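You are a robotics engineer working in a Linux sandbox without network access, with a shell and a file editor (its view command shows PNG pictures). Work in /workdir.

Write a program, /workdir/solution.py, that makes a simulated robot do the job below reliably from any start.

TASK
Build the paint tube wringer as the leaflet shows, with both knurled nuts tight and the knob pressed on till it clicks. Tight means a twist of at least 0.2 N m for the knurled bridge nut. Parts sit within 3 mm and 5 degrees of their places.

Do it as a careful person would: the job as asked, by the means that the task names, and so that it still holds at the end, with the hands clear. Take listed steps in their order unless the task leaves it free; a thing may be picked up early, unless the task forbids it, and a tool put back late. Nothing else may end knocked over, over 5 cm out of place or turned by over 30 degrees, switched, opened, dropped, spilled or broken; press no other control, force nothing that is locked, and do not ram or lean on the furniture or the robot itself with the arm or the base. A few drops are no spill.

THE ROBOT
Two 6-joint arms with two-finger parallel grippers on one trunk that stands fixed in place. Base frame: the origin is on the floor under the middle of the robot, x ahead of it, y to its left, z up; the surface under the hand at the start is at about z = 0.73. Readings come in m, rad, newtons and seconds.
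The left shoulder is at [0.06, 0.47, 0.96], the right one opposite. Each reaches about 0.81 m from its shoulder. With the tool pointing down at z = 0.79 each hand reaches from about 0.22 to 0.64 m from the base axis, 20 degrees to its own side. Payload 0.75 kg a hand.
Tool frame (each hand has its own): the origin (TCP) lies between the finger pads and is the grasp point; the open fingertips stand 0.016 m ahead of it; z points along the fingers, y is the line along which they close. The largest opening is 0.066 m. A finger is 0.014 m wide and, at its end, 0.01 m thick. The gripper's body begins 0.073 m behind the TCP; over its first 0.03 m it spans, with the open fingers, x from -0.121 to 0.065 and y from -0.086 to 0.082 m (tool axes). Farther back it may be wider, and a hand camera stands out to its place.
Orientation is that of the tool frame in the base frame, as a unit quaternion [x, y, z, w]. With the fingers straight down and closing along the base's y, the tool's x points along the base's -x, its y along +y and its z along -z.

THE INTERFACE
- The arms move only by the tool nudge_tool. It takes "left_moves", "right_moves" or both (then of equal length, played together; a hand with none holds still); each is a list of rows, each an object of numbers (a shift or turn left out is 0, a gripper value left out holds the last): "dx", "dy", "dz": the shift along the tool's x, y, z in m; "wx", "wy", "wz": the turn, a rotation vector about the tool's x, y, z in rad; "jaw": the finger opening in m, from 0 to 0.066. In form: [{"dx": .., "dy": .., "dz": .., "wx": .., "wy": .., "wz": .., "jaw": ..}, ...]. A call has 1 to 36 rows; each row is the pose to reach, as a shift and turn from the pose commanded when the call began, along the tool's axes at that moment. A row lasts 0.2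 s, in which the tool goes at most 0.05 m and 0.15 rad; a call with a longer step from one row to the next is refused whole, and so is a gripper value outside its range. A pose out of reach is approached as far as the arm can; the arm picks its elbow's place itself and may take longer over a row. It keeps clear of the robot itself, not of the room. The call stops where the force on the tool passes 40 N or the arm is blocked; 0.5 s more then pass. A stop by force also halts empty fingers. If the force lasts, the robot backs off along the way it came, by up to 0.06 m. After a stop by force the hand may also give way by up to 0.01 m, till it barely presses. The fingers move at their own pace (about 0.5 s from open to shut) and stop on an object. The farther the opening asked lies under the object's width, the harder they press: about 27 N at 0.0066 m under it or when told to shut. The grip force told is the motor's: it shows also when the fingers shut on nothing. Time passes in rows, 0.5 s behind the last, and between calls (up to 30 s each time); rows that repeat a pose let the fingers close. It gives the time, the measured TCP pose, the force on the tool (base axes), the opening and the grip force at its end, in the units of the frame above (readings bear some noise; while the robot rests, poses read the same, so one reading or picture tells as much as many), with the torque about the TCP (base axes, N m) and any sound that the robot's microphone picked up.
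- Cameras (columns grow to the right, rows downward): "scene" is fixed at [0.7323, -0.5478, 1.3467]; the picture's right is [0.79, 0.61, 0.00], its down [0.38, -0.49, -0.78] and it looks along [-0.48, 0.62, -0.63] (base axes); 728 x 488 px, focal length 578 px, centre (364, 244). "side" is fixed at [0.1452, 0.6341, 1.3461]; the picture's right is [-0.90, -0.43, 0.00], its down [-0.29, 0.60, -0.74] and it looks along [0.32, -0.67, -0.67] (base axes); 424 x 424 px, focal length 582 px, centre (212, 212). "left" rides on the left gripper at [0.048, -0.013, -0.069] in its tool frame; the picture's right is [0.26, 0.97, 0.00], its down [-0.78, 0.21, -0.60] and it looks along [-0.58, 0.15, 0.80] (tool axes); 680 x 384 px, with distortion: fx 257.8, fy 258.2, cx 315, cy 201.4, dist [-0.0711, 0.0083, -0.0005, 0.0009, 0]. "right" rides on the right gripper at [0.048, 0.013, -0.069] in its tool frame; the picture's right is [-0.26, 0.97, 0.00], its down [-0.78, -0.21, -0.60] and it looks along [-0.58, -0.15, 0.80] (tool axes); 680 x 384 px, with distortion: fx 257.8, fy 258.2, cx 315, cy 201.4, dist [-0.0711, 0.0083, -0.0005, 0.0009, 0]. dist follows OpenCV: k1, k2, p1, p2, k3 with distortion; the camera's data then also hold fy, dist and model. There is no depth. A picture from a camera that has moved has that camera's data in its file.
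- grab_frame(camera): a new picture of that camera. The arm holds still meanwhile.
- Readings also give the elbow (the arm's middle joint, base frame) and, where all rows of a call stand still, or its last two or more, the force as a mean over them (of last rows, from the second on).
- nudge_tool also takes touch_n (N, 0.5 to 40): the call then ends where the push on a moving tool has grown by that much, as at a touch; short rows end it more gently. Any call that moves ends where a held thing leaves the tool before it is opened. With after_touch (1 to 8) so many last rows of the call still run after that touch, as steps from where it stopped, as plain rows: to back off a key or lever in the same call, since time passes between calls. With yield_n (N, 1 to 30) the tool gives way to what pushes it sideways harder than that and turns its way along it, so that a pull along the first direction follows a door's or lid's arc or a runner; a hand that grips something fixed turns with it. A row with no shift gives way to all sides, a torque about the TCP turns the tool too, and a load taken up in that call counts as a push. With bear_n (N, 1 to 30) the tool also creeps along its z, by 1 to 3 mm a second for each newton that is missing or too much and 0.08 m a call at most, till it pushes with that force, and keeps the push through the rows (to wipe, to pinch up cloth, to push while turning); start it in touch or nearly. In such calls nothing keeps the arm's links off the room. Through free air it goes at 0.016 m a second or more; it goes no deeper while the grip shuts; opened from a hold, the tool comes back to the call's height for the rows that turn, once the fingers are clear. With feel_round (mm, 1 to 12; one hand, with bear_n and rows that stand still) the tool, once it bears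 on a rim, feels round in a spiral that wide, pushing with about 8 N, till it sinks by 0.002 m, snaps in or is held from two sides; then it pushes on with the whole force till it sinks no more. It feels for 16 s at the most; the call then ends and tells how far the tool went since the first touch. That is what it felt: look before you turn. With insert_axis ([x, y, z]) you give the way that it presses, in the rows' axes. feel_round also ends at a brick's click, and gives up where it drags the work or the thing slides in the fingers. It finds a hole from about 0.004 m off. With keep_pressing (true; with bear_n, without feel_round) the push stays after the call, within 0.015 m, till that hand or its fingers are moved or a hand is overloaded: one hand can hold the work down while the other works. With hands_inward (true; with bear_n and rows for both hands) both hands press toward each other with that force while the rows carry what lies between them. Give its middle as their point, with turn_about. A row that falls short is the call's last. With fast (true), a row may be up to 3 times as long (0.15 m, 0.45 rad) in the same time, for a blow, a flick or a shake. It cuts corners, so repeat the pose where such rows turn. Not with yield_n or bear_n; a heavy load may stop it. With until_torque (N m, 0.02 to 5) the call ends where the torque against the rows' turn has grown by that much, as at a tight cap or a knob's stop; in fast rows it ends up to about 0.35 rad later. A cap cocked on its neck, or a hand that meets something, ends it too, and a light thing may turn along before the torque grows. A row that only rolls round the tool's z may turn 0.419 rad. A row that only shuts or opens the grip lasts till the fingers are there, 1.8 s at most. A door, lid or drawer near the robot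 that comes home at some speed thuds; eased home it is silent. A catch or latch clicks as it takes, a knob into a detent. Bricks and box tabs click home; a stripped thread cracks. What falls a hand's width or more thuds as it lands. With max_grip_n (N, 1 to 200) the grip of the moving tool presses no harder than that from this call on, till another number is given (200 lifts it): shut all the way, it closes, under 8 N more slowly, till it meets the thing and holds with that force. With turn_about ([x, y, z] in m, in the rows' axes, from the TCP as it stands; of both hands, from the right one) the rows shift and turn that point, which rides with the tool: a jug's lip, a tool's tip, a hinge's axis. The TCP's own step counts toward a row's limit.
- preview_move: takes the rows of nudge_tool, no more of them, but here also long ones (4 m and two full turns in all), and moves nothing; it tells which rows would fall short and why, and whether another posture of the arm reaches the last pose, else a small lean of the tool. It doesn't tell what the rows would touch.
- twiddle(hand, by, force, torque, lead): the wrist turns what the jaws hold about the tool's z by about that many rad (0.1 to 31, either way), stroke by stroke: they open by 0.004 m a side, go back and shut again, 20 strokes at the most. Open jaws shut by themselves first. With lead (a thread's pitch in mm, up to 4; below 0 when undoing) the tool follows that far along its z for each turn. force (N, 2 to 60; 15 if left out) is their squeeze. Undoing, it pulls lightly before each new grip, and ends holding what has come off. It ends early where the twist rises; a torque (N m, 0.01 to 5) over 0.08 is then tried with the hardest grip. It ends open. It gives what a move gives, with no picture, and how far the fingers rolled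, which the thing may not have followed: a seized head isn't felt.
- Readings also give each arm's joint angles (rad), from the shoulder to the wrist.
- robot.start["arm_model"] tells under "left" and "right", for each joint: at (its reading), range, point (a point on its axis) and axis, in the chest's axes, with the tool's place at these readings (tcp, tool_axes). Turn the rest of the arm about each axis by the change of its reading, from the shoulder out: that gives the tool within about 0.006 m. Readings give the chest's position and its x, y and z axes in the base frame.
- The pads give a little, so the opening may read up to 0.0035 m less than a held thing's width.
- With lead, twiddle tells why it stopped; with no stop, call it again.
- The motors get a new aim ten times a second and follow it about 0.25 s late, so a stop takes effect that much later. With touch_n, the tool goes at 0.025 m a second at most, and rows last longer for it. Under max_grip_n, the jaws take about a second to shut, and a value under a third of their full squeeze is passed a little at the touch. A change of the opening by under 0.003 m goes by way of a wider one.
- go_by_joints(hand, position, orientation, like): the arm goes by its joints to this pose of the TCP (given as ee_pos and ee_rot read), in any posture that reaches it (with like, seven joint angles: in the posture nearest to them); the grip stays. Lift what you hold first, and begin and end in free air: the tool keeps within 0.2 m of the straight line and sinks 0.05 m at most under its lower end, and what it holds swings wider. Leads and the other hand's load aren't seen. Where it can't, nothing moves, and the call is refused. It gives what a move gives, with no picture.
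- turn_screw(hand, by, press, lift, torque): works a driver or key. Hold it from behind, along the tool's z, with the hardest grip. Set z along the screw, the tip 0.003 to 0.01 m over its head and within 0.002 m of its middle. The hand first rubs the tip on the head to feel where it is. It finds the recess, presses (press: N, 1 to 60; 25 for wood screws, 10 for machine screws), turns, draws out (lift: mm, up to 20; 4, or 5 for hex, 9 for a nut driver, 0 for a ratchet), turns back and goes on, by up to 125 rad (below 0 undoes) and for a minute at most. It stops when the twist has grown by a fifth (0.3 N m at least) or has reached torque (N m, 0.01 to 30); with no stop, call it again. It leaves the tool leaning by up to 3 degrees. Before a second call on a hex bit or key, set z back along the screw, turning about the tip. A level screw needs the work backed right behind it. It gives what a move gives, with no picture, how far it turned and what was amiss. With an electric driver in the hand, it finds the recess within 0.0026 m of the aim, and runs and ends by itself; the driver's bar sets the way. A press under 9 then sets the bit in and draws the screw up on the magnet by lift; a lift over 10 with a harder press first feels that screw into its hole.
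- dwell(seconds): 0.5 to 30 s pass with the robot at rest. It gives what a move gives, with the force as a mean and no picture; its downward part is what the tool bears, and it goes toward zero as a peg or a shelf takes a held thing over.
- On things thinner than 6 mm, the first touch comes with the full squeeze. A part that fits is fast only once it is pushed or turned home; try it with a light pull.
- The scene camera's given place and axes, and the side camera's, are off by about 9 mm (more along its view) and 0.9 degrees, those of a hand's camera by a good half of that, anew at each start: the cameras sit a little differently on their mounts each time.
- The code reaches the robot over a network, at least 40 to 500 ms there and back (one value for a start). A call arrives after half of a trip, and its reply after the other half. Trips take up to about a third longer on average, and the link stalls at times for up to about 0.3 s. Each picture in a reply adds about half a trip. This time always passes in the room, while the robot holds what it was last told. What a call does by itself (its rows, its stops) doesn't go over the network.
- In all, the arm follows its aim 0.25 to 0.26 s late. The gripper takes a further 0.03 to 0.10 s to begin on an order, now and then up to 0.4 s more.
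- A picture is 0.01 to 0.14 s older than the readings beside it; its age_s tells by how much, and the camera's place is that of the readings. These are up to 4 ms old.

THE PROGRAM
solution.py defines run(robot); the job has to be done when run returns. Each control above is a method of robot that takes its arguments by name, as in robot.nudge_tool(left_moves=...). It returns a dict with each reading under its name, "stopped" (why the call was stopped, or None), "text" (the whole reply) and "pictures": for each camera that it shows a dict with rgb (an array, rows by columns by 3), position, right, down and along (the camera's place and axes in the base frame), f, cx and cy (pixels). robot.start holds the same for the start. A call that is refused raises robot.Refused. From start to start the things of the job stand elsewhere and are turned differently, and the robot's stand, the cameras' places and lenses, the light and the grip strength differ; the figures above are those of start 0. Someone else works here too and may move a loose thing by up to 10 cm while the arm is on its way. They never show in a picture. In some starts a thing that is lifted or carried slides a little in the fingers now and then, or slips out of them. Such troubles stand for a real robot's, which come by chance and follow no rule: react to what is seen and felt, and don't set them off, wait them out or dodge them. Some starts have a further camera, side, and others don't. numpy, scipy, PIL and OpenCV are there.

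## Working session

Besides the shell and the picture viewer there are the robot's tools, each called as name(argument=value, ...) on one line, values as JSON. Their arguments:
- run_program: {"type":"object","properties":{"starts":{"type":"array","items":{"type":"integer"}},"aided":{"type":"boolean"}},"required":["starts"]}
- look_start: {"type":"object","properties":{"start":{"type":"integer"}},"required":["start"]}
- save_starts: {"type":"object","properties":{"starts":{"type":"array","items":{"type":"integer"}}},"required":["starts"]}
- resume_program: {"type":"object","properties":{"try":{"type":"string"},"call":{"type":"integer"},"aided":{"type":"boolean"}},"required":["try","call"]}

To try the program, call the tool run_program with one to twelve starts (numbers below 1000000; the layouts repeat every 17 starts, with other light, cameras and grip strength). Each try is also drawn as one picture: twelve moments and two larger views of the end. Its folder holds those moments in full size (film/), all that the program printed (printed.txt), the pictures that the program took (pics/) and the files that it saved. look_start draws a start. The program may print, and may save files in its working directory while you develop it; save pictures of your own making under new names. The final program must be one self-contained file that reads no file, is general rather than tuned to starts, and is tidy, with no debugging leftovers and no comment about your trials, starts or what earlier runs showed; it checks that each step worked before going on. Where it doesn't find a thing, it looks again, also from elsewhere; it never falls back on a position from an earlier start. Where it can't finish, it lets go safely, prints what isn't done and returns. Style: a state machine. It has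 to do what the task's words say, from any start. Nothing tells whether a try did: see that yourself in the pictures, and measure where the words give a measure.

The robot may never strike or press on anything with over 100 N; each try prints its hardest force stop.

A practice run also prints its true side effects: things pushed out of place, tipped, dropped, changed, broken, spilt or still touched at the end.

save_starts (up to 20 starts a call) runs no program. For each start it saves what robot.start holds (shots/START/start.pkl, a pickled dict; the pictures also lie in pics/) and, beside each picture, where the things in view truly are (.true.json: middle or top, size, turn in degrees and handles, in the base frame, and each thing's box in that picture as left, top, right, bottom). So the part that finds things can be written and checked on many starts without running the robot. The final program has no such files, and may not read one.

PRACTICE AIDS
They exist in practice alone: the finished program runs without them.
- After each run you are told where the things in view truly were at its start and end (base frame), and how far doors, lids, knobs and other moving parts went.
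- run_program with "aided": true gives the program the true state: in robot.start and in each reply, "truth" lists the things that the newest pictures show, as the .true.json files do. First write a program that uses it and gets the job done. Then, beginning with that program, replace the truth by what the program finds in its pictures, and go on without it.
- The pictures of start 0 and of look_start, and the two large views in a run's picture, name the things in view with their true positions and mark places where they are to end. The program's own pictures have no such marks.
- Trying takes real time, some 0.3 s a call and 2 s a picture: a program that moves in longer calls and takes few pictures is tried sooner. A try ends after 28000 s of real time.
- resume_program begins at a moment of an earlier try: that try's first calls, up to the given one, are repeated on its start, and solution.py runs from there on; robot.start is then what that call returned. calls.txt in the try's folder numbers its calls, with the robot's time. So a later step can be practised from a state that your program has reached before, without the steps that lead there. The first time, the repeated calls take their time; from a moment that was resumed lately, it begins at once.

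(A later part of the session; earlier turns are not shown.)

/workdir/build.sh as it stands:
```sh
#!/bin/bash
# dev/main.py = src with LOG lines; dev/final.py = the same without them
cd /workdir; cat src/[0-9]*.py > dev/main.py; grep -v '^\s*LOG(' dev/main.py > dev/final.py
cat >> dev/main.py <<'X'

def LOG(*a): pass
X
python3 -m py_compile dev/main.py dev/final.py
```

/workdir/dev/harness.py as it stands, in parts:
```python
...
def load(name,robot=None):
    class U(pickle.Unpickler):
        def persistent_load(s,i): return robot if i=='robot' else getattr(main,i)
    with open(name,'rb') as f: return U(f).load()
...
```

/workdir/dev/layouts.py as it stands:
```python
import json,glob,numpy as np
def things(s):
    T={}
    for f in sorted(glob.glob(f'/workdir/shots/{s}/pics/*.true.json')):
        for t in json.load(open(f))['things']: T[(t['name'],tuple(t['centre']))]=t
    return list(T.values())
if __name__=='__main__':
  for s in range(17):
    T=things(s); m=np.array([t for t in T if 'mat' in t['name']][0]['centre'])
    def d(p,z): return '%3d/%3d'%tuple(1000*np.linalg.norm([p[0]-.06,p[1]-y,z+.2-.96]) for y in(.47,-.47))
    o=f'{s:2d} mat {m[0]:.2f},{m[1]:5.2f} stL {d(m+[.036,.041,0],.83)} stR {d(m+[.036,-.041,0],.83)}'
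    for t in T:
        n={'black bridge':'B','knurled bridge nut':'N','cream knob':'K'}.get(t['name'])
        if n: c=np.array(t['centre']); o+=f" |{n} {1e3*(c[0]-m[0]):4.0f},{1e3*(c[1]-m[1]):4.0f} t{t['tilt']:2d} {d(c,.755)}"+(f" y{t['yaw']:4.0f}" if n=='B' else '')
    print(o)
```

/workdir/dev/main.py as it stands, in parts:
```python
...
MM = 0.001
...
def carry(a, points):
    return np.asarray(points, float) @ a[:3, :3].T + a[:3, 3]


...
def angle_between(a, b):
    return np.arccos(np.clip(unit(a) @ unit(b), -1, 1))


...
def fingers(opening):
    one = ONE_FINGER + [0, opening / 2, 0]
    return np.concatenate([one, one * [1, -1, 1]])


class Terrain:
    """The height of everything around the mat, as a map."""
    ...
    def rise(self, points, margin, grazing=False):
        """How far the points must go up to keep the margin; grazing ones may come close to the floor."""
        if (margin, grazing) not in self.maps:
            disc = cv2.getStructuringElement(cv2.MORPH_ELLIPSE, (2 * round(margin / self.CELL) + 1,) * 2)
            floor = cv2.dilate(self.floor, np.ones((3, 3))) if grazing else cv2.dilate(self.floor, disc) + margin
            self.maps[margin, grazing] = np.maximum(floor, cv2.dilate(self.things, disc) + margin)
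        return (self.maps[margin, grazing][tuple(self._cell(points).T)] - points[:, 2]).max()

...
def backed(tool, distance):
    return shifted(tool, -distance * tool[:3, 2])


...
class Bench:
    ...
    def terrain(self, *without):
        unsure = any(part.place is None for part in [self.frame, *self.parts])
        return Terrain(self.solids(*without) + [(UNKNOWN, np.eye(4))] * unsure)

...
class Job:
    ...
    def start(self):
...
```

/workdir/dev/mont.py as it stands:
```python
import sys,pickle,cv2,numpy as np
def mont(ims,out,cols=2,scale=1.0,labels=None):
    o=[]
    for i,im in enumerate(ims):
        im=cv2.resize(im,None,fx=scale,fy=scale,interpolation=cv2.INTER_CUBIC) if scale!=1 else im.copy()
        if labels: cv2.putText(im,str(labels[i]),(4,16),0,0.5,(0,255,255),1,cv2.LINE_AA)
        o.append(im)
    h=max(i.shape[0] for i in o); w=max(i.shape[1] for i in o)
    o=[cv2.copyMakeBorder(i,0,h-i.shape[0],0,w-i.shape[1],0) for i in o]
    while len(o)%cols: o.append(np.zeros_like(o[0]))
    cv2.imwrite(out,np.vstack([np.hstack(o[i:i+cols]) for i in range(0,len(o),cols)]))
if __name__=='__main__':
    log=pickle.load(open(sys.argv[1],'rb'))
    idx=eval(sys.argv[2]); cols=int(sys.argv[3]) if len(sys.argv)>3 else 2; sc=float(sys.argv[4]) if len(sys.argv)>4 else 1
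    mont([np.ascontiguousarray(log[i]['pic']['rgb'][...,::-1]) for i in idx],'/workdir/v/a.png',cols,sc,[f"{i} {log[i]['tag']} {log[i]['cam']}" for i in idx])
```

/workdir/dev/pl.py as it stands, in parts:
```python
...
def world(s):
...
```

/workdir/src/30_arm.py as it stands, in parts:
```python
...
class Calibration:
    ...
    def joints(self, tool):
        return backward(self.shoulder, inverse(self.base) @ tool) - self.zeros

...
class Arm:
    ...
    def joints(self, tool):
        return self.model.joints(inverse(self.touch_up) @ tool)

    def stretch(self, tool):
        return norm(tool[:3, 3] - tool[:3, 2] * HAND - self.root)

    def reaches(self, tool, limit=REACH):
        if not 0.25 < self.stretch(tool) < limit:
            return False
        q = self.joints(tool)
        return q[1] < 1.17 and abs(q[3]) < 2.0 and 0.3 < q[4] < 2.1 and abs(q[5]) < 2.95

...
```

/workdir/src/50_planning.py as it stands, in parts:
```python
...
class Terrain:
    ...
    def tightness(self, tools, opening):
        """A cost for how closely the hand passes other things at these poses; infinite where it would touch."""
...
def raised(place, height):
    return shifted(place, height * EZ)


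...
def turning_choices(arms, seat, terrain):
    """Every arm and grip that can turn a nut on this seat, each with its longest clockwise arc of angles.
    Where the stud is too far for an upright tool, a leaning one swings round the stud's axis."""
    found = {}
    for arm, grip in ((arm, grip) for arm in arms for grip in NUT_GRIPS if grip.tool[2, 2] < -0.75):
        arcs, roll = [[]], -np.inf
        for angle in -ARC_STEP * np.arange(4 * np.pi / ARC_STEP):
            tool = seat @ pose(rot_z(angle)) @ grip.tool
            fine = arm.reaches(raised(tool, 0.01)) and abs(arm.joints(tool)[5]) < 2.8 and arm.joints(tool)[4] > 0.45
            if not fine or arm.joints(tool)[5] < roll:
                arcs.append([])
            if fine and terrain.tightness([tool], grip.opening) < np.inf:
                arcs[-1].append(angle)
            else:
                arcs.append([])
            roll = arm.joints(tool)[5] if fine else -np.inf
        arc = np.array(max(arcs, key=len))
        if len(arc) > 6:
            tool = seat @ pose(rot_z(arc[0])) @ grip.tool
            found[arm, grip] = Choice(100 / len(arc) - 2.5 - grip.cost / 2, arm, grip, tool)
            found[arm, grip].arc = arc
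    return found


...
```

View /workdir/start0/pics/000_scene.png

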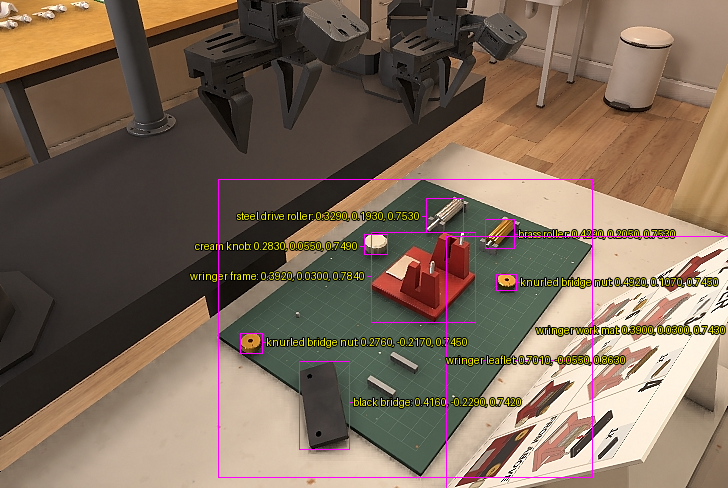

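```bash
cd /workdir; python3 dev/layouts.py; cat dev/data.py dev/show.py; ls runs
```

```text
 0 mat 0.39, 0.03 stL 545/656 stR 608/591 |B   26,-259 t15 784/429 y 139 |N  102,  77 t 0 564/720 |N -114,-247 t 0 720/332 |K -107,  25 t 0 471/570
 1 mat 0.44, 0.03 stL 580/686 stR 639/623 |B   -1,-221 t16 761/470 y 120 |N -115, -59 t 0 565/514 |N  121, -80 t 0 722/653 |K  103,  85 t 0 599/758
 2 mat 0.49, 0.08 stL 586/755 stR 638/693 |B  -95,-266 t 0 736/439 y  -7 |N  106, 154 t 0 585/884 |N -144,-183 t 0 640/465 |K  147,-106 t 0 760/728
 3 mat 0.34, 0.03 stL 513/630 stR 579/561 |B  120,   7 t16 589/645 y  67 |N -126,-248 t 0 705/295 |N  -37,-150 t 0 638/426 |K   57,-115 t 0 649/511
 4 mat 0.39, 0.08 stL 510/698 stR 569/630 |B   95,-106 t16 653/614 y -20 |N  -12,-206 t 0 675/468 |N -146,-157 t 0 577/433 |K  -98, -59 t 0 505/543
 5 mat 0.34, 0.13 stL 440/718 stR 499/645 |B   33,-140 t 5 573/556 y -79 |N  136,-158 t 0 648/606 |N  -62,-146 t 0 532/503 |K  -42,-273 t39 657/404
 6 mat 0.44, 0.03 stL 580/686 stR 639/623 |B -137,-239 t 7 721/356 y  88 |N -118, 117 t 0 415/670 |N  123,-111 t 0 746/635 |K -127, -20 t 0 525/542
 7 mat 0.44,-0.07 stL 653/610 stR 717/553 |B   21,-162 t 4 808/466 y -80 |N   35,-267 t44 907/435 |N  147, -19 t 0 768/650 |K -130,-200 t 0 781/320
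 8 mat 0.34, 0.13 stL 440/718 stR 499/645 |B   94,-167 t 2 630/572 y-172 |N  107,-104 t 0 589/629 |N   -1, -97 t 0 518/575 |K   72,-231 t 0 670/509
 9 mat 0.49, 0.18 stL 532/836 stR 575/770 |B   85,-217 t16 722/672 y-164 |N  153,  74 t 0 621/929 |N  -35,-248 t 0 667/563 |K -119,-253 t 0 625/504
10 mat 0.49, 0.18 stL 532/836 stR 575/770 |B   18,-116 t16 604/697 y-180 |N   89, -38 t 0 613/802 |N   17,-294 t 0 735/571 |K  -66,-301 t 0 694/504
11 mat 0.49,-0.02 stL 650/680 stR 709/623 |B   19,-151 t16 782/539 y 122 |N  109, -77 t 0 782/655 |N -143, -33 t 0 596/506 |K  107,-162 t 0 844/609
12 mat 0.44, 0.08 stL 547/726 stR 603/661 |B  139, -51 t16 681/719 y  89 |N  116, 158 t 0 547/864 |N -101,-215 t 0 666/435 |K  -56,-331 t 0 790/391
13 mat 0.39, 0.08 stL 510/698 stR 569/630 |B   96,-259 t33 776/515 y 178 |N  -15,-258 t 0 720/429 |N  140, -76 t 0 661/667 |K  -67,-192 t 0 638/444
14 mat 0.44, 0.03 stL 580/686 stR 639/623 |B  -48,-264 t14 778/407 y-126 |N  102,  98 t 0 591/768 |N  120,  35 t 0 643/732 |K -142,-147 t 0 633/425
15 mat 0.44,-0.02 stL 616/647 stR 678/587 |B   56,-228 t 4 840/489 y  14 |N  100, -78 t 0 743/607 |N   -2,-109 t 0 708/509 |K -135,-271 t39 799/303
16 mat 0.44, 0.13 stL 517/767 stR 568/700 |B   36,-276 t13 743/527 y -86 |N  124,  56 t 0 578/827 |N -109, -42 t 0 468/620 |K -126, 121 t 0 335/764
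import sys; sys.path.insert(0,'/workdir/dev')
from exp import *
from mont import mont
import layouts,glob
def load(run):
    V=H.views(run)
    for v in V: v.fingers=finger_mask(v,v.mount,v.opening)
    return V
def true_things(s):
    T=layouts.things(s%17); m=np.array([t for t in T if 'mat' in t['name']][0]['centre']); m[2]=0.738
    return [(t['name'],np.array(t['centre'])-m,t) for t in T]
def overlay(v,items,size=(340,260),zoom=None,centre=None,draw=True,gamma=0.7):
    sh,pl=items[0]; px=v.project(carry(pl,sh.corners)); c=(px.min(0)+px.max(0))/2 if centre is None else v.project(np.array(centre))
    z=zoom or min(6,0.85*min(np.array(size)/(px.max(0)-px.min(0))))
    M=np.array([[z,0,size[0]/2-z*c[0]],[0,z,size[1]/2-z*c[1]]])
    im=cv2.warpAffine((255*(v.rgb[...,::-1]/255)**gamma).astype(np.uint8),M,size,flags=cv2.INTER_CUBIC)
    for k,(sh,pl) in enumerate(items if draw else []):
        P,T,o=sh.edges(pl,v,items[:k]+items[k+1:])
        for p,oo in zip(v.project(P)@M[:,:2].T+M[:,2],o): cv2.circle(im,tuple((p*8).round().astype(int)),6,(255,255,0) if oo else (0,255,0),-1,cv2.LINE_AA,3)
    return im
def refine(build,P,groups,free,iters=6,spread=None,span=4):
    """groups: [[pose, views, others]]; refines the named params together with the poses"""
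    P=dict(P)
    for it in range(iters):
        sh=build(**P); V0=sh.corners
        # barycentric weights of samples
        W=np.zeros((len(sh.points),len(V0)))
        for i,(p,t) in enumerate(zip(sh.points,sh.tangents)):
            on=np.nonzero(norm(np.cross(V0-p,t))<2e-7)[0]; s=(V0[on]-p)@t
            if (s<0).any() and (s>0).any():
                a=on[s<0][s[s<0].argmax()]; b=on[s>0][s[s>0].argmin()]; sa,sb=s[s<0].max(),s[s>0].min(); W[i,a]=sb/(sb-sa); W[i,b]=-sa/(sb-sa)
        hole=W.sum(1)==0; D=[]
        for k in free:
            s2=build(**{**P,k:P[k]+0.01}); d=W@(s2.corners-V0)/0.01
            if hole.any(): d[hole]=(s2.points[-hole.sum():]-sh.points[hole])/0.01
            D.append(d)
        D=np.array(D); N=np.eye(len(free))/1.5**2; g=np.zeros(len(free)); sc=[]
        for G in groups:
            sp=G[3] if len(G)>3 else spread
            G[0],s=fit(sh,G[0],G[1],sp,G[2],spans=(span,3)); sc.append(s); pl=G[0]; A=[];b=[];w=[]
            for v in G[1]:
                pts,tan,_=sh.edges(pl,v,G[2])
                if not len(pts): continue
                idx=np.array([norm(sh.points-p).argmin() for p in carry(inverse(pl),pts)])
                px,ac,off,st=edge_peaks(v,pts,tan,span)
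                sl=np.stack([((v.project(pts+1e-5*e)-px)*ac).sum(1) for e in np.eye(3)],1)/1e-5
                width=1.6 if it<iters//2 else 0.9
                be=st*np.exp(-(off/width)**2/2); be/=be.sum(1,keepdims=True)+0.15
                A.append(np.c_[np.einsum('kij,ij->ik',D[:,idx]@pl[:3,:3].T,sl),sl,np.cross(pts-pl[:3,3],sl)]); b.append((be*off).sum(1)); w.append(be.sum(1))
            A,b,w=map(np.concatenate,(A,b,w)); n=len(free); Hh=A.T@(A*w[:,None]); gg=A.T@b
            Hp=Hh[n:,n:]+np.diag(1/np.array(sp)**2); K=Hh[:n,n:]@np.linalg.inv(Hp)
            N+=Hh[:n,:n]-K@Hh[n:,:n]; g+=gg[:n]-K@gg[n:]
        d=np.linalg.solve(N,g)
        for k,x in zip(free,d): P[k]=round(P[k]+1.3*x,3)
    print('scores',np.array(sc)); print({k:(round(float(P[k]),2),round(float(s),2)) for k,s in zip(free,np.sqrt(np.diag(np.linalg.inv(N))))})
    return P
import sys; sys.path.insert(0,'/workdir/dev')
from main import *
import harness as H
from mont import mont
run=sys.argv[1]; V=H.views(run); idx=eval(sys.argv[2]) if len(sys.argv)>2 else range(len(V))
cols=int(sys.argv[3]) if len(sys.argv)>3 else 2; sc=float(sys.argv[4]) if len(sys.argv)>4 else 1
crop=eval(sys.argv[5]) if len(sys.argv)>5 else None
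print(len(V),[v.call for v in V])
f=lambda im: im if crop is None else im[crop[1]:crop[3],crop[0]:crop[2]]
mont([np.ascontiguousarray(f(V[i].rgb)[...,::-1]) for i in idx],'/workdir/v/a.png',cols,sc,[f'{i} c{V[i].call} {V[i].side} {V[i].located}' for i in idx])
002_start4
003_start4
004_start0
004_start11
004_start13
004_start15
004_start3
004_start5
005_start5
006_start13
006_start3
007_start3
008_start3
009_start3
010_start3
011_start3
012_start3
013_start3
014_start13
015_start13
016_start13
017_start13
018_start3
019_start19
019_start22
019_start24
019_start26
019_start27
019_start29
020_start3
021_start5
022_start5
023_start5
024_start5
025_start5
026_start5
```

```bash
cd /workdir; python3 - <<'E'
import re
p='src/50_planning.py'; s=open(p).read()
s=s.replace("if fine and terrain.tightness([tool], grip.opening) < np.inf:","if fine and terrain.tightness([raised(tool, 3 * MM)], grip.opening) < np.inf:")
open(p,'w').write(s)
E
./build.sh; cd dev; time python3 pl.py
```

```text
 0 |stee  0.2 l0>0 |bras  0.2 l0>0 |brid  1.4 r21>15 |nutL  0.1 a42 l10>10 |nutR  2.4 a22 r10>10 |knob  1.2 r35>55 7s
 1 |stee  0.7 l0>10 |bras  0.8 l10>10 |brid  2.2 r34>30 |nutL  0.1 a41 l0>0 |nutR  4.4 a18 r30>30 |knob  4.8 l20>20 via-105,-37 6s
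 2 |stee  0.6 l0>10 |bras  1.0 l10>10 |brid  5.2 r15>22 via-104,-37 |nutL  1.4 a42 l0>0 |nutR  4.9 a15 l30>30 |knob  inf  4s
 3 |stee  0.3 l10>0 |bras  0.1 l0>0 |brid  7.3 l34>34 via106,112 |nutL  0.6 a43 l20>20 |nutR  1.5 a42 r20>20 |knob  1.2 r35>55 6s
 4 |stee  0.1 l0>0 |bras  0.1 l0>0 |brid  inf  |nutL  0.6 a43 l20>20 |nutR  2.8 a41 l30>30 |knob  1.2 r35>55 6s
 5 |stee  0.3 l10>0 |bras  0.1 l0>0 |brid  1.7 l5>0 |nutL -0.0 a44 l10>10 |nutR  1.3 a43 l20>20 |knob  1.2 r4>55 7s
 6 |stee  0.7 l0>10 |bras  0.8 l10>10 |brid  1.8 r31>30 |nutL -0.1 a41 l0>0 |nutR  3.8 a18 r30>30 |knob  1.2 r35>55 5s
 7 |stee  3.1 l0>0 via-105,75 |bras  3.3 l0>0 via-105,75 |brid  1.6 r4>0 |nutL  inf a20  |nutR  0.0 a42 r44>0 |knob  1.1 r35>55 5s
 8 |stee  0.3 l10>0 |bras  0.1 l0>0 |brid  5.1 r30>30 |nutL  0.1 a44 l10>10 |nutR  0.3 a43 l10>10 |knob  1.2 r35>55 9s
 9 |stee  0.1 l0>0 |bras  0.1 l0>0 |brid  6.4 r34>34 via-105,-111 |nutL  1.2 a42 l20>20 |nutR  2.4 a41 l30>30 |knob  3.4 r40>56 5s
10 |stee  0.1 l0>0 |bras  0.1 l0>0 |brid  5.9 l15>15 via-34,-150 |nutL  inf a42  |nutR  3.4 a41 r10>10 via-140,-150 |knob  3.4 r40>56 5s
11 |stee  4.0 l20>36 |bras  5.8 l20>28 |brid  2.7 r34>30 |nutL  5.9 a13 l30>30 |nutR  5.3 a17 r30>30 |knob  1.9 r35>55 4s
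12 |stee  0.2 l0>0 |bras  0.2 l0>0 |brid  inf  |nutL -0.0 a42 l0>0 |nutR  3.4 a20 l30>30 |knob  1.1 r35>55 3s
13 |stee  0.1 l0>0 |bras  0.1 l0>0 |brid  6.2 r19>2 via-70,-114 |nutL  7.9 a43 r30>30 via-35,-112 |nutR  2.9 a41 r0>0 via-105,-112 |knob  1.1 r35>55 8s
14 |stee  0.7 l0>10 |bras  0.8 l10>10 |brid  2.1 r33>30 |nutL  2.0 a41 l10>10 |nutR 12.6 a18 l30>30 via-35,-112 |knob  1.1 r35>55 5s
15 |stee  2.1 l0>30 |bras  2.3 l10>14 |brid  3.1 r16>15 |nutL  5.4 a18 r30>30 |nutR  1.9 a23 r10>10 |knob  1.2 r4>55 4s
16 |stee  0.1 l0>0 |bras  0.1 l0>0 |brid  4.8 r13>16 via-34,-150 |nutL  1.6 a43 l0>0 |nutR -0.1 a41 l0>0 |knob  4.0 l0>0 via-105,0 7s
real	1m37.493s
user	1m37.168s
sys	0m0.492s
```

```bash
cd /workdir/dev; cat > dbg.py <<'E'
from pl import *
def setup(s,name):
    L,R,P,fixed,m=world(s); F=np.eye(4)
    ks=sorted(['nut1','nut2'],key=lambda k:-P[k][1][1,3])
    for n,S in (('steel',STEEL_SEAT),('brass',BRASS_SEAT),('bridge',BRIDGE_SEAT),(ks[0],NUT_SEATS[0]),(ks[1],NUT_SEATS[1]),('knob',KNOB_SEAT)):
        if n==name or (name=='nutL' and n==ks[0]) or (name=='nutR' and n==ks[1]): break
        P[n]=(P[n][0],S)
    kind,place=P[n]; T=Terrain(fixed+[(FRAME,F)]+[(k.shape,p) for q,(k,p) in P.items() if q!=n])
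    return L,R,kind,place,T
def best(s,name,grips=None,turns=None,top=4):
    L,R,kind,place,T=setup(s,name); out=[]
    for arm in (L,R):
        for g in grips or kind.grips:
            for t in turns or kind.turns:
                tool=place@t@g.tool
                if arm.stretch(tool)>0.6 or tool[2,2]>-0.4: continue
                ok=arm.reaches(tool,0.6)
                path=[backed(tool,d) for d in (0,.008,.02,.045)]
                tips,palm=(np.concatenate([carry(x,p) for x in path]) for p in (fingers(g.opening),PALM))
                a=[m for m in (0,2,4,6) if T.rise(tips,m*MM,True)<=0]; b=[m for m in (0,2,4,6,10,16) if T.rise(palm,m*MM)<=0]
                out.append((ok,min(max(a,default=-1),max(b,default=-1)),-T.rise(palm,0),arm.side,max(a,default=-1),max(b,default=-1),round(T.rise(tips,2*MM,True)*1e3),round(T.rise(palm,4*MM)*1e3),round(arm.stretch(tool)*1e3),round(np.degrees(angle_between(tool[:3,2],-EZ))),'camdown' if tool[2,0]<0 else 'blockdown',round(np.degrees(np.arcsin(tool[2,1]))),arm.joints(tool).round(1)))
    out.sort(key=lambda o:(-o[0],-o[1],-o[2]))
    print(s,name,place[:3,3]*1e3,len(out))
    for o in out[:top]: print('   ',o[0],*o[3:])
if __name__=='__main__':
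    for s,n in ((2,'knob'),(4,'bridge'),(12,'bridge'),(7,'nutL'),(10,'nutL'),(14,'nutR'),(13,'nutL'),(3,'bridge')): best(s,n)
E
python3 dbg.py
```

```text
Traceback (most recent call last):
  File "/workdir/dev/dbg.py", line 26, in <module>
    for s,n in ((2,'knob'),(4,'bridge'),(12,'bridge'),(7,'nutL'),(10,'nutL'),(14,'nutR'),(13,'nutL'),(3,'bridge')): best(s,n)
                                                                                                                    ~~~~^^^^^
  File "/workdir/dev/dbg.py", line 22, in best
    out.sort(key=lambda o:(-o[0],-o[1],-o[2]))
    ~~~~~~~~^^^^^^^^^^^^^^^^^^^^^^^^^^^^^^^^^^
  File "/workdir/dev/dbg.py", line 22, in <lambda>
    out.sort(key=lambda o:(-o[0],-o[1],-o[2]))
                           ^^^^^
TypeError: The numpy boolean negative, the `-` operator, is not supported, use the `~` operator or the logical_not function instead.
```

```bash
cd /workdir/dev; sed -i 's/ok=arm.reaches(tool,0.6)/ok=int(arm.reaches(tool,0.6))/' dbg.py; python3 dbg.py
```

```text
2 knob [ 147. -106.    0.] 20
    0 right 6 16 -6 -21 599 40 camdown 0 [ 0.6  1.3  0.5  0.2  0.7 -0.3]
    0 right 6 6 -6 -21 599 40 camdown 0 [ 0.7  1.3  0.5 -0.2  0.7  0.3]
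    0 right 6 10 -6 -12 587 45 camdown 0 [ 0.6  1.2  0.7  0.3  0.5 -0.4]
    0 right 6 10 -6 -12 599 45 camdown 0 [ 0.6  1.3  0.5  0.6  0.7 -0.8]
4 bridge [  95.  -106.1    6.5] 67
    1 left 2 2 -1 11 561 22 blockdown 16 [-0.8  1.   1.  -0.2  0.8  2.7]
    1 left 6 2 -11 13 590 15 camdown -2 [-0.9  1.1  0.6  0.1  1.1 -0.6]
    1 left 0 6 1 -13 585 15 blockdown 2 [-0.9  1.1  0.7  0.1  1.1  2.5]
    1 left 6 0 -1 15 574 22 blockdown 16 [-0.8  1.1  0.8 -0.2  0.9  2.7]
12 bridge [139.1 -51.    6.5] 63
    1 left 6 0 -1 6 590 22 blockdown -16 [-0.7  1.2  0.7 -0.1  0.9 -2.2]
    1 left 6 0 -1 7 576 34 camdown 16 [-0.6  1.1  0.8 -0.4  0.7  1.3]
    1 right -1 16 3 -25 568 41 camdown -30 [ 0.7  1.1  0.9  0.2  0.4 -1.1]
    1 right -1 6 3 -22 575 41 blockdown 30 [0.7 1.1 0.8 0.1 0.5 2.1]
7 nutL [147. -19.   0.] 60
    1 right 6 0 -2 7 582 20 camdown 0 [ 0.6  1.1  0.8  0.1  0.9 -0.2]
    1 right 6 -1 -2 18 582 20 camdown 0 [ 0.6  1.1  0.8 -0.   0.9  0.1]
    1 right 6 -1 -2 7 588 20 camdown 0 [ 0.6  1.2  0.7  0.2  1.  -0.5]
    1 right 6 -1 -2 14 571 30 blockdown 0 [0.5 1.1 0.9 0.5 0.9 2.1]
10 nutL [ 89. -38.   0.] 98
    1 left -1 2 59 7 585 10 blockdown 0 [-0.5  1.1  0.7 -0.1  1.2 -2.3]
    1 left -1 0 59 12 575 10 blockdown 0 [-0.5  1.1  0.8 -0.   1.1 -2.9]
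    1 left -1 2 31 5 581 10 blockdown 0 [-0.6  1.1  0.8  0.1  1.1  2.5]
    1 left -1 0 45 8 588 10 blockdown 0 [-0.6  1.1  0.7  0.1  1.2  2.2]
14 nutR [120.  35.   0.] 71
    1 left 6 4 -2 -1 582 30 blockdown 0 [-0.5  1.2  0.8 -0.5  1.  -1.9]
    1 left 6 4 -2 -9 527 50 camdown 0 [-0.5  1.   1.2 -1.3  0.6  1.8]
    1 left 6 0 -2 7 571 40 camdown 0 [-0.5  1.1  0.9 -0.8  0.9  1.5]
    1 left 6 0 -2 11 569 40 blockdown 0 [-0.5  1.1  0.9 -0.8  0.9 -1.6]
13 nutL [140. -76.   0.] 95
    1 right 6 6 -2 -10 569 30 camdown 0 [ 0.7  1.1  0.9  0.2  0.7 -0.5]
    1 right 6 6 -2 -9 564 30 blockdown 0 [0.7 1.1 0.9 0.3 0.6 2.7]
    1 right 6 6 -2 -17 541 40 camdown 0 [ 0.7  1.   1.1  0.6  0.4 -0.8]
    1 right 6 4 -2 0 581 30 camdown 0 [ 0.7  1.1  0.8  0.4  0.8 -0.8]
3 bridge [120.1   6.9   6.5] 147
    1 left 6 10 -1 -29 500 34 camdown 16 [-0.6  0.8  1.4 -0.8  0.7  2. ]
    1 left 6 6 -11 -4 559 15 blockdown -2 [-0.7  1.   1.  -0.3  1.1 -1.8]
    1 left 6 6 -1 -9 503 34 blockdown -16 [-0.7  0.9  1.4 -0.8  0.7 -1.2]
    1 left 6 6 -1 -15 508 47 camdown 16 [-0.6  0.9  1.3 -1.1  0.8  2.3]
```

```bash
cd /workdir; python3 - <<'E'
import pickle,glob
s=pickle.load(open(sorted(glob.glob('shots/*/start.pkl'))[0],'rb'))
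m=s['arm_model']['left']
for k in m: print(k,m[k])
E
cat runs/021_start5/log.txt | cut -c1-170 | head -90; ls -la runs/021_start5 | head -20
```

```text
at [0.91769, 0.35465, 0.0, 1.31929, -0.00035, 1.49173, 0.91368]
range [[-3.05433, 3.05433], [-1.81514, 1.22173], [0.0, 0.0], [0.03491, 3.10669], [-3.05433, 3.05433], [-1.8326, 2.19911], [-3.05433, 3.05433]]
point [[0.06, 0.47, -0.048], [0.06, 0.47, 0.0], [0.06, 0.47, 0.0], [0.1572, 0.3429, 0.2607], [0.2781, 0.1849, 0.2401], [0.3386, 0.1059, 0.2298], [0.3371, 0.1079, 0.1251]]
axis [[0.0, 0.0, -1.0], [0.7942, 0.6077, 0.0], [0.0, 0.0, 0.0], [0.7942, 0.6077, 0.0], [-0.6044, 0.79, 0.1028], [0.7942, 0.6076, 0.0003], [0.0143, -0.0192, 0.9997]]
slides [False, False, False, False, False, False, False]
tcp [0.3358, 0.1098, 0.0301]
tool_axes [[-0.9999, 0.003, 0.0136], [0.0033, 0.9998, 0.0191], [-0.0135, 0.0192, -0.9997]]
3 !! left joints allow a turn about the tool's z of: [3.142, -2.967]
4 !! right joints allow a turn about the tool's z of: [2.967, -2.967]
6 !! right joints allow a turn about the tool's z of: [3.84, -2.094]
8 !! right joints allow a turn about the tool's z of: [4.712, -1.222]
10 !! right joints allow a turn about the tool's z of: [3.491, -2.618]
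12 !! right joints allow a turn about the tool's z of: [3.142, -2.793]
13 (unlocated)
14 !! right joints allow a turn about the tool's z of: [2.793, -3.142]
16 !! right joints allow a turn about the tool's z of: [1.92, -4.014]
18 !! right joints allow a turn about the tool's z of: [1.222, -4.712]
20 !! right joints allow a turn about the tool's z of: [1.92, -4.014]
22 !! right joints allow a turn about the tool's z of: [2.967, -2.967]
24 !! right joints allow a turn about the tool's z of: [2.967, -2.967]
26 !! right joints allow a turn about the tool's z of: [3.665, -2.269]
28 !! right joints allow a turn about the tool's z of: [1.92, -4.189]
30 !! right joints allow a turn about the tool's z of: [5.585, -0.524]
31 !! right joints allow a turn about the tool's z of: [5.585, -0.349]
33 !! right joints allow a turn about the tool's z of: [2.618, -3.491]
35 !! right joints allow a turn about the tool's z of: [1.396, -4.712]
37 !! right joints allow a turn about the tool's z of: [2.967, -3.142]
38 !! left joints allow a turn about the tool's z of: [2.967, -2.967]
40 !! left joints allow a turn about the tool's z of: [2.094, -3.84]
42 !! left joints allow a turn about the tool's z of: [1.222, -4.712]
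44 !! left joints allow a turn about the tool's z of: [2.793, -3.142]
46 !! left joints allow a turn about the tool's z of: [2.793, -3.142]
48 !! left joints allow a turn about the tool's z of: [2.967, -2.967]
50 !! left joints allow a turn about the tool's z of: [4.189, -1.92]
52 !! left joints allow a turn about the tool's z of: [4.887, -1.222]
54 !! left joints allow a turn about the tool's z of: [4.363, -1.745]
56 !! left joints allow a turn about the tool's z of: [2.967, -2.967]
58 !! left joints allow a turn about the tool's z of: [3.142, -2.967]
60 !! left joints allow a turn about the tool's z of: [2.269, -3.665]
62 !! left joints allow a turn about the tool's z of: [4.189, -1.745]
64 !! left joints allow a turn about the tool's z of: [0.349, -5.585]
65 !! left joints allow a turn about the tool's z of: [0.349, -5.585]
67 !! left joints allow a turn about the tool's z of: [3.491, -2.618]
69 !! left joints allow a turn about the tool's z of: [4.712, -1.396]
70 found frame <-0.1,0.4,-0.0 y0 t0> 0.62
70 found steel <-60.4,174.8,14.5 y0 t90> 0.661
70 found brass <40.0,175.2,14.0 y1 t89> 0.76
70 found bridge <33.2,-140.0,8.6 y11 t5> 0.654
70 found nutL <-62.0,-145.9,0.0 y0 t0> 0.702
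70 found nutR <136.1,-157.8,0.0 y-0 t0> 0.665
70 found knob <-37.5,-268.0,-2.7 y-40 t39> 0.491
70 == state 70  t=181.1
70 plan steel 0.781 left <-60.4,171.3,22.0 y90 t0> <19.9,-3.1,45.5 y90 t0> None
71 !! left joints allow a turn about the tool's z of: [4.712, -1.396]
72 !! left joints allow a turn about the tool's z of: [2.094, -3.84]
73 measure steel [0.2 0.7 -0.1|-0.6 -0.1 0.3] 0.672
74 !! left joints allow a turn about the tool's z of: [2.094, -4.014]
75 !! left joints allow a turn about the tool's z of: [2.094, -4.014]
76 !! left joints allow a turn about the tool's z of: [2.094, -4.014]
76 at grip steel [-1.1 -0.2 0.2|-0.0 0.2 -0.3] [0.5 1.7 1.5]
77 !! left joints allow a turn about the tool's z of: [2.094, -4.014]
78 !! left joints allow a turn about the tool's z of: [2.094, -3.84]
79 load steel [-0.2 0.2 0.0|-0.4 -1.3 0.7] 0.617 0.0206
79 == state 79 held t=217.1
80 !! left joints allow a turn about the tool's z of: [2.269, -3.665]
81 !! left joints allow a turn about the tool's z of: [2.269, -3.665]
82 load steel [-0.1 0.0 0.3|-0.1 -0.4 0.3] 0.731 0.0206
82 frame [0.1 -0.1 -0.0|-0.0 -0.0 -0.0] 0.646
83 !! left joints allow a turn about the tool's z of: [2.269, -3.665]
84 !! left joints allow a turn about the tool's z of: [2.269, -3.665]
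85 !! left joints allow a turn about the tool's z of: [2.269, -3.665]
86 !! left joints allow a turn about the tool's z of: [2.269, -3.665]
87 !! left joints allow a turn about the tool's z of: [2.269, -3.665]
88 !! left joints allow a turn about the tool's z of: [2.269, -3.665]
88 settled True [0.1 -0.5 49.7|0.1 -0.2 -0.2]
89 !! left joints allow a turn about the tool's z of: [2.269, -3.665]
89 down 45 [0.4 -1.0 45.0|-0.1 -0.2 -0.2] [-0.2 0.3 -0.7]
90 !! left joints allow a turn about the tool's z of: [2.269, -3.665]
90 down 40 [0.8 -0.9 41.5|-0.0 -0.3 -0.2] [0.3 2.2 2.4]
91 !! left joints allow a turn about the tool's z of: [2.269, -3.665]
91 down 35 [1.0 -0.9 36.3|0.2 -0.2 -0.4] [-0.2 2.3 1]
92 !! left joints allow a turn about the tool's z of: [2.269, -3.665]
92 down 30 [0.4 -0.6 31.3|0.2 -0.2 -0.2] [0.3 1.8 1.6]
93 !! left joints allow a turn about the tool's z of: [2.269, -3.665]
93 down 25 [0.2 -0.5 25.4|0.2 -0.0 -0.2] [-0.4 1.6 0.8]
94 !! left joints allow a turn about the tool's z of: [2.269, -3.665]
94 down 20 [0.3 -0.6 20.4|0.2 -0.0 -0.3] [-0.6 2.3 2.2]
95 !! left joints allow a turn about the tool's z of: [2.269, -3.665]
95 down 15 [0.2 -0.3 15.0|0.3 -0.0 -0.3] [-1.8 2 0.1]
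96 !! left joints allow a turn about the tool's z of: [2.269, -3.665]
96 down 10 [0.4 -0.6 10.9|0.2 -0.2 -0.3] [0.7 1.6 2]
97 !! left joints allow a turn about the tool's z of: [2.269, -3.665]
97 down 5 [0.4 -0.7 5.9|0.3 -0.1 -0.3] [-0.7 0.9 1.7]
98 !! left joints allow a turn about the tool's z of: [2.269, -3.665]
98 down -1 [0.4 -0.4 0.3|0.2 -0.1 -0.3] [-1.2 2.3 3.6]
99 load steel [-0.8 -0.4 -1.0|0.8 1.5 -0.7] 0.568 0.0206
99 frame [0.1 0.1 0.0|-0.0 -0.0 -0.1] 0.547
total 1740
drwxr-xr-x  5 agent agent    4096 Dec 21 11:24 .
drwxr-xr-x 38 agent agent    4096 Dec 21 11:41 ..
-rw-r--r--  1 agent agent    3440 Jan  1  1970 calls.txt
drwxr-xr-x  2 agent agent    4096 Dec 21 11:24 film
-rw-r--r--  1 agent agent 1429258 Jan  1  1970 film.png
-rw-r--r--  1 agent agent   11163 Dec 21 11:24 log.txt
drwxr-xr-x  2 agent agent    4096 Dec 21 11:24 pics
-rw-r--r--  1 agent agent      11 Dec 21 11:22 printed.txt
-rw-r--r--  1 agent agent   42742 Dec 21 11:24 replies.txt
-rw-r--r--  1 agent agent    1772 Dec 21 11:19 solution.py
-rw-r--r--  1 agent agent   32864 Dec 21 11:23 state_102.pkl
-rw-r--r--  1 agent agent   33199 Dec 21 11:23 state_111.pkl
-rw-r--r--  1 agent agent   33036 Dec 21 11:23 state_127.pkl
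-rw-r--r--  1 agent agent   33374 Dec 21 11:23 state_140.pkl
-rw-r--r--  1 agent agent   33210 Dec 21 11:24 state_156.pkl
-rw-r--r--  1 agent agent   32782 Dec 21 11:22 state_70.pkl
-rw-r--r--  1 agent agent   33025 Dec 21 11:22 state_79.pkl
drwxr-xr-x  2 agent agent    4096 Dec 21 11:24 views
```

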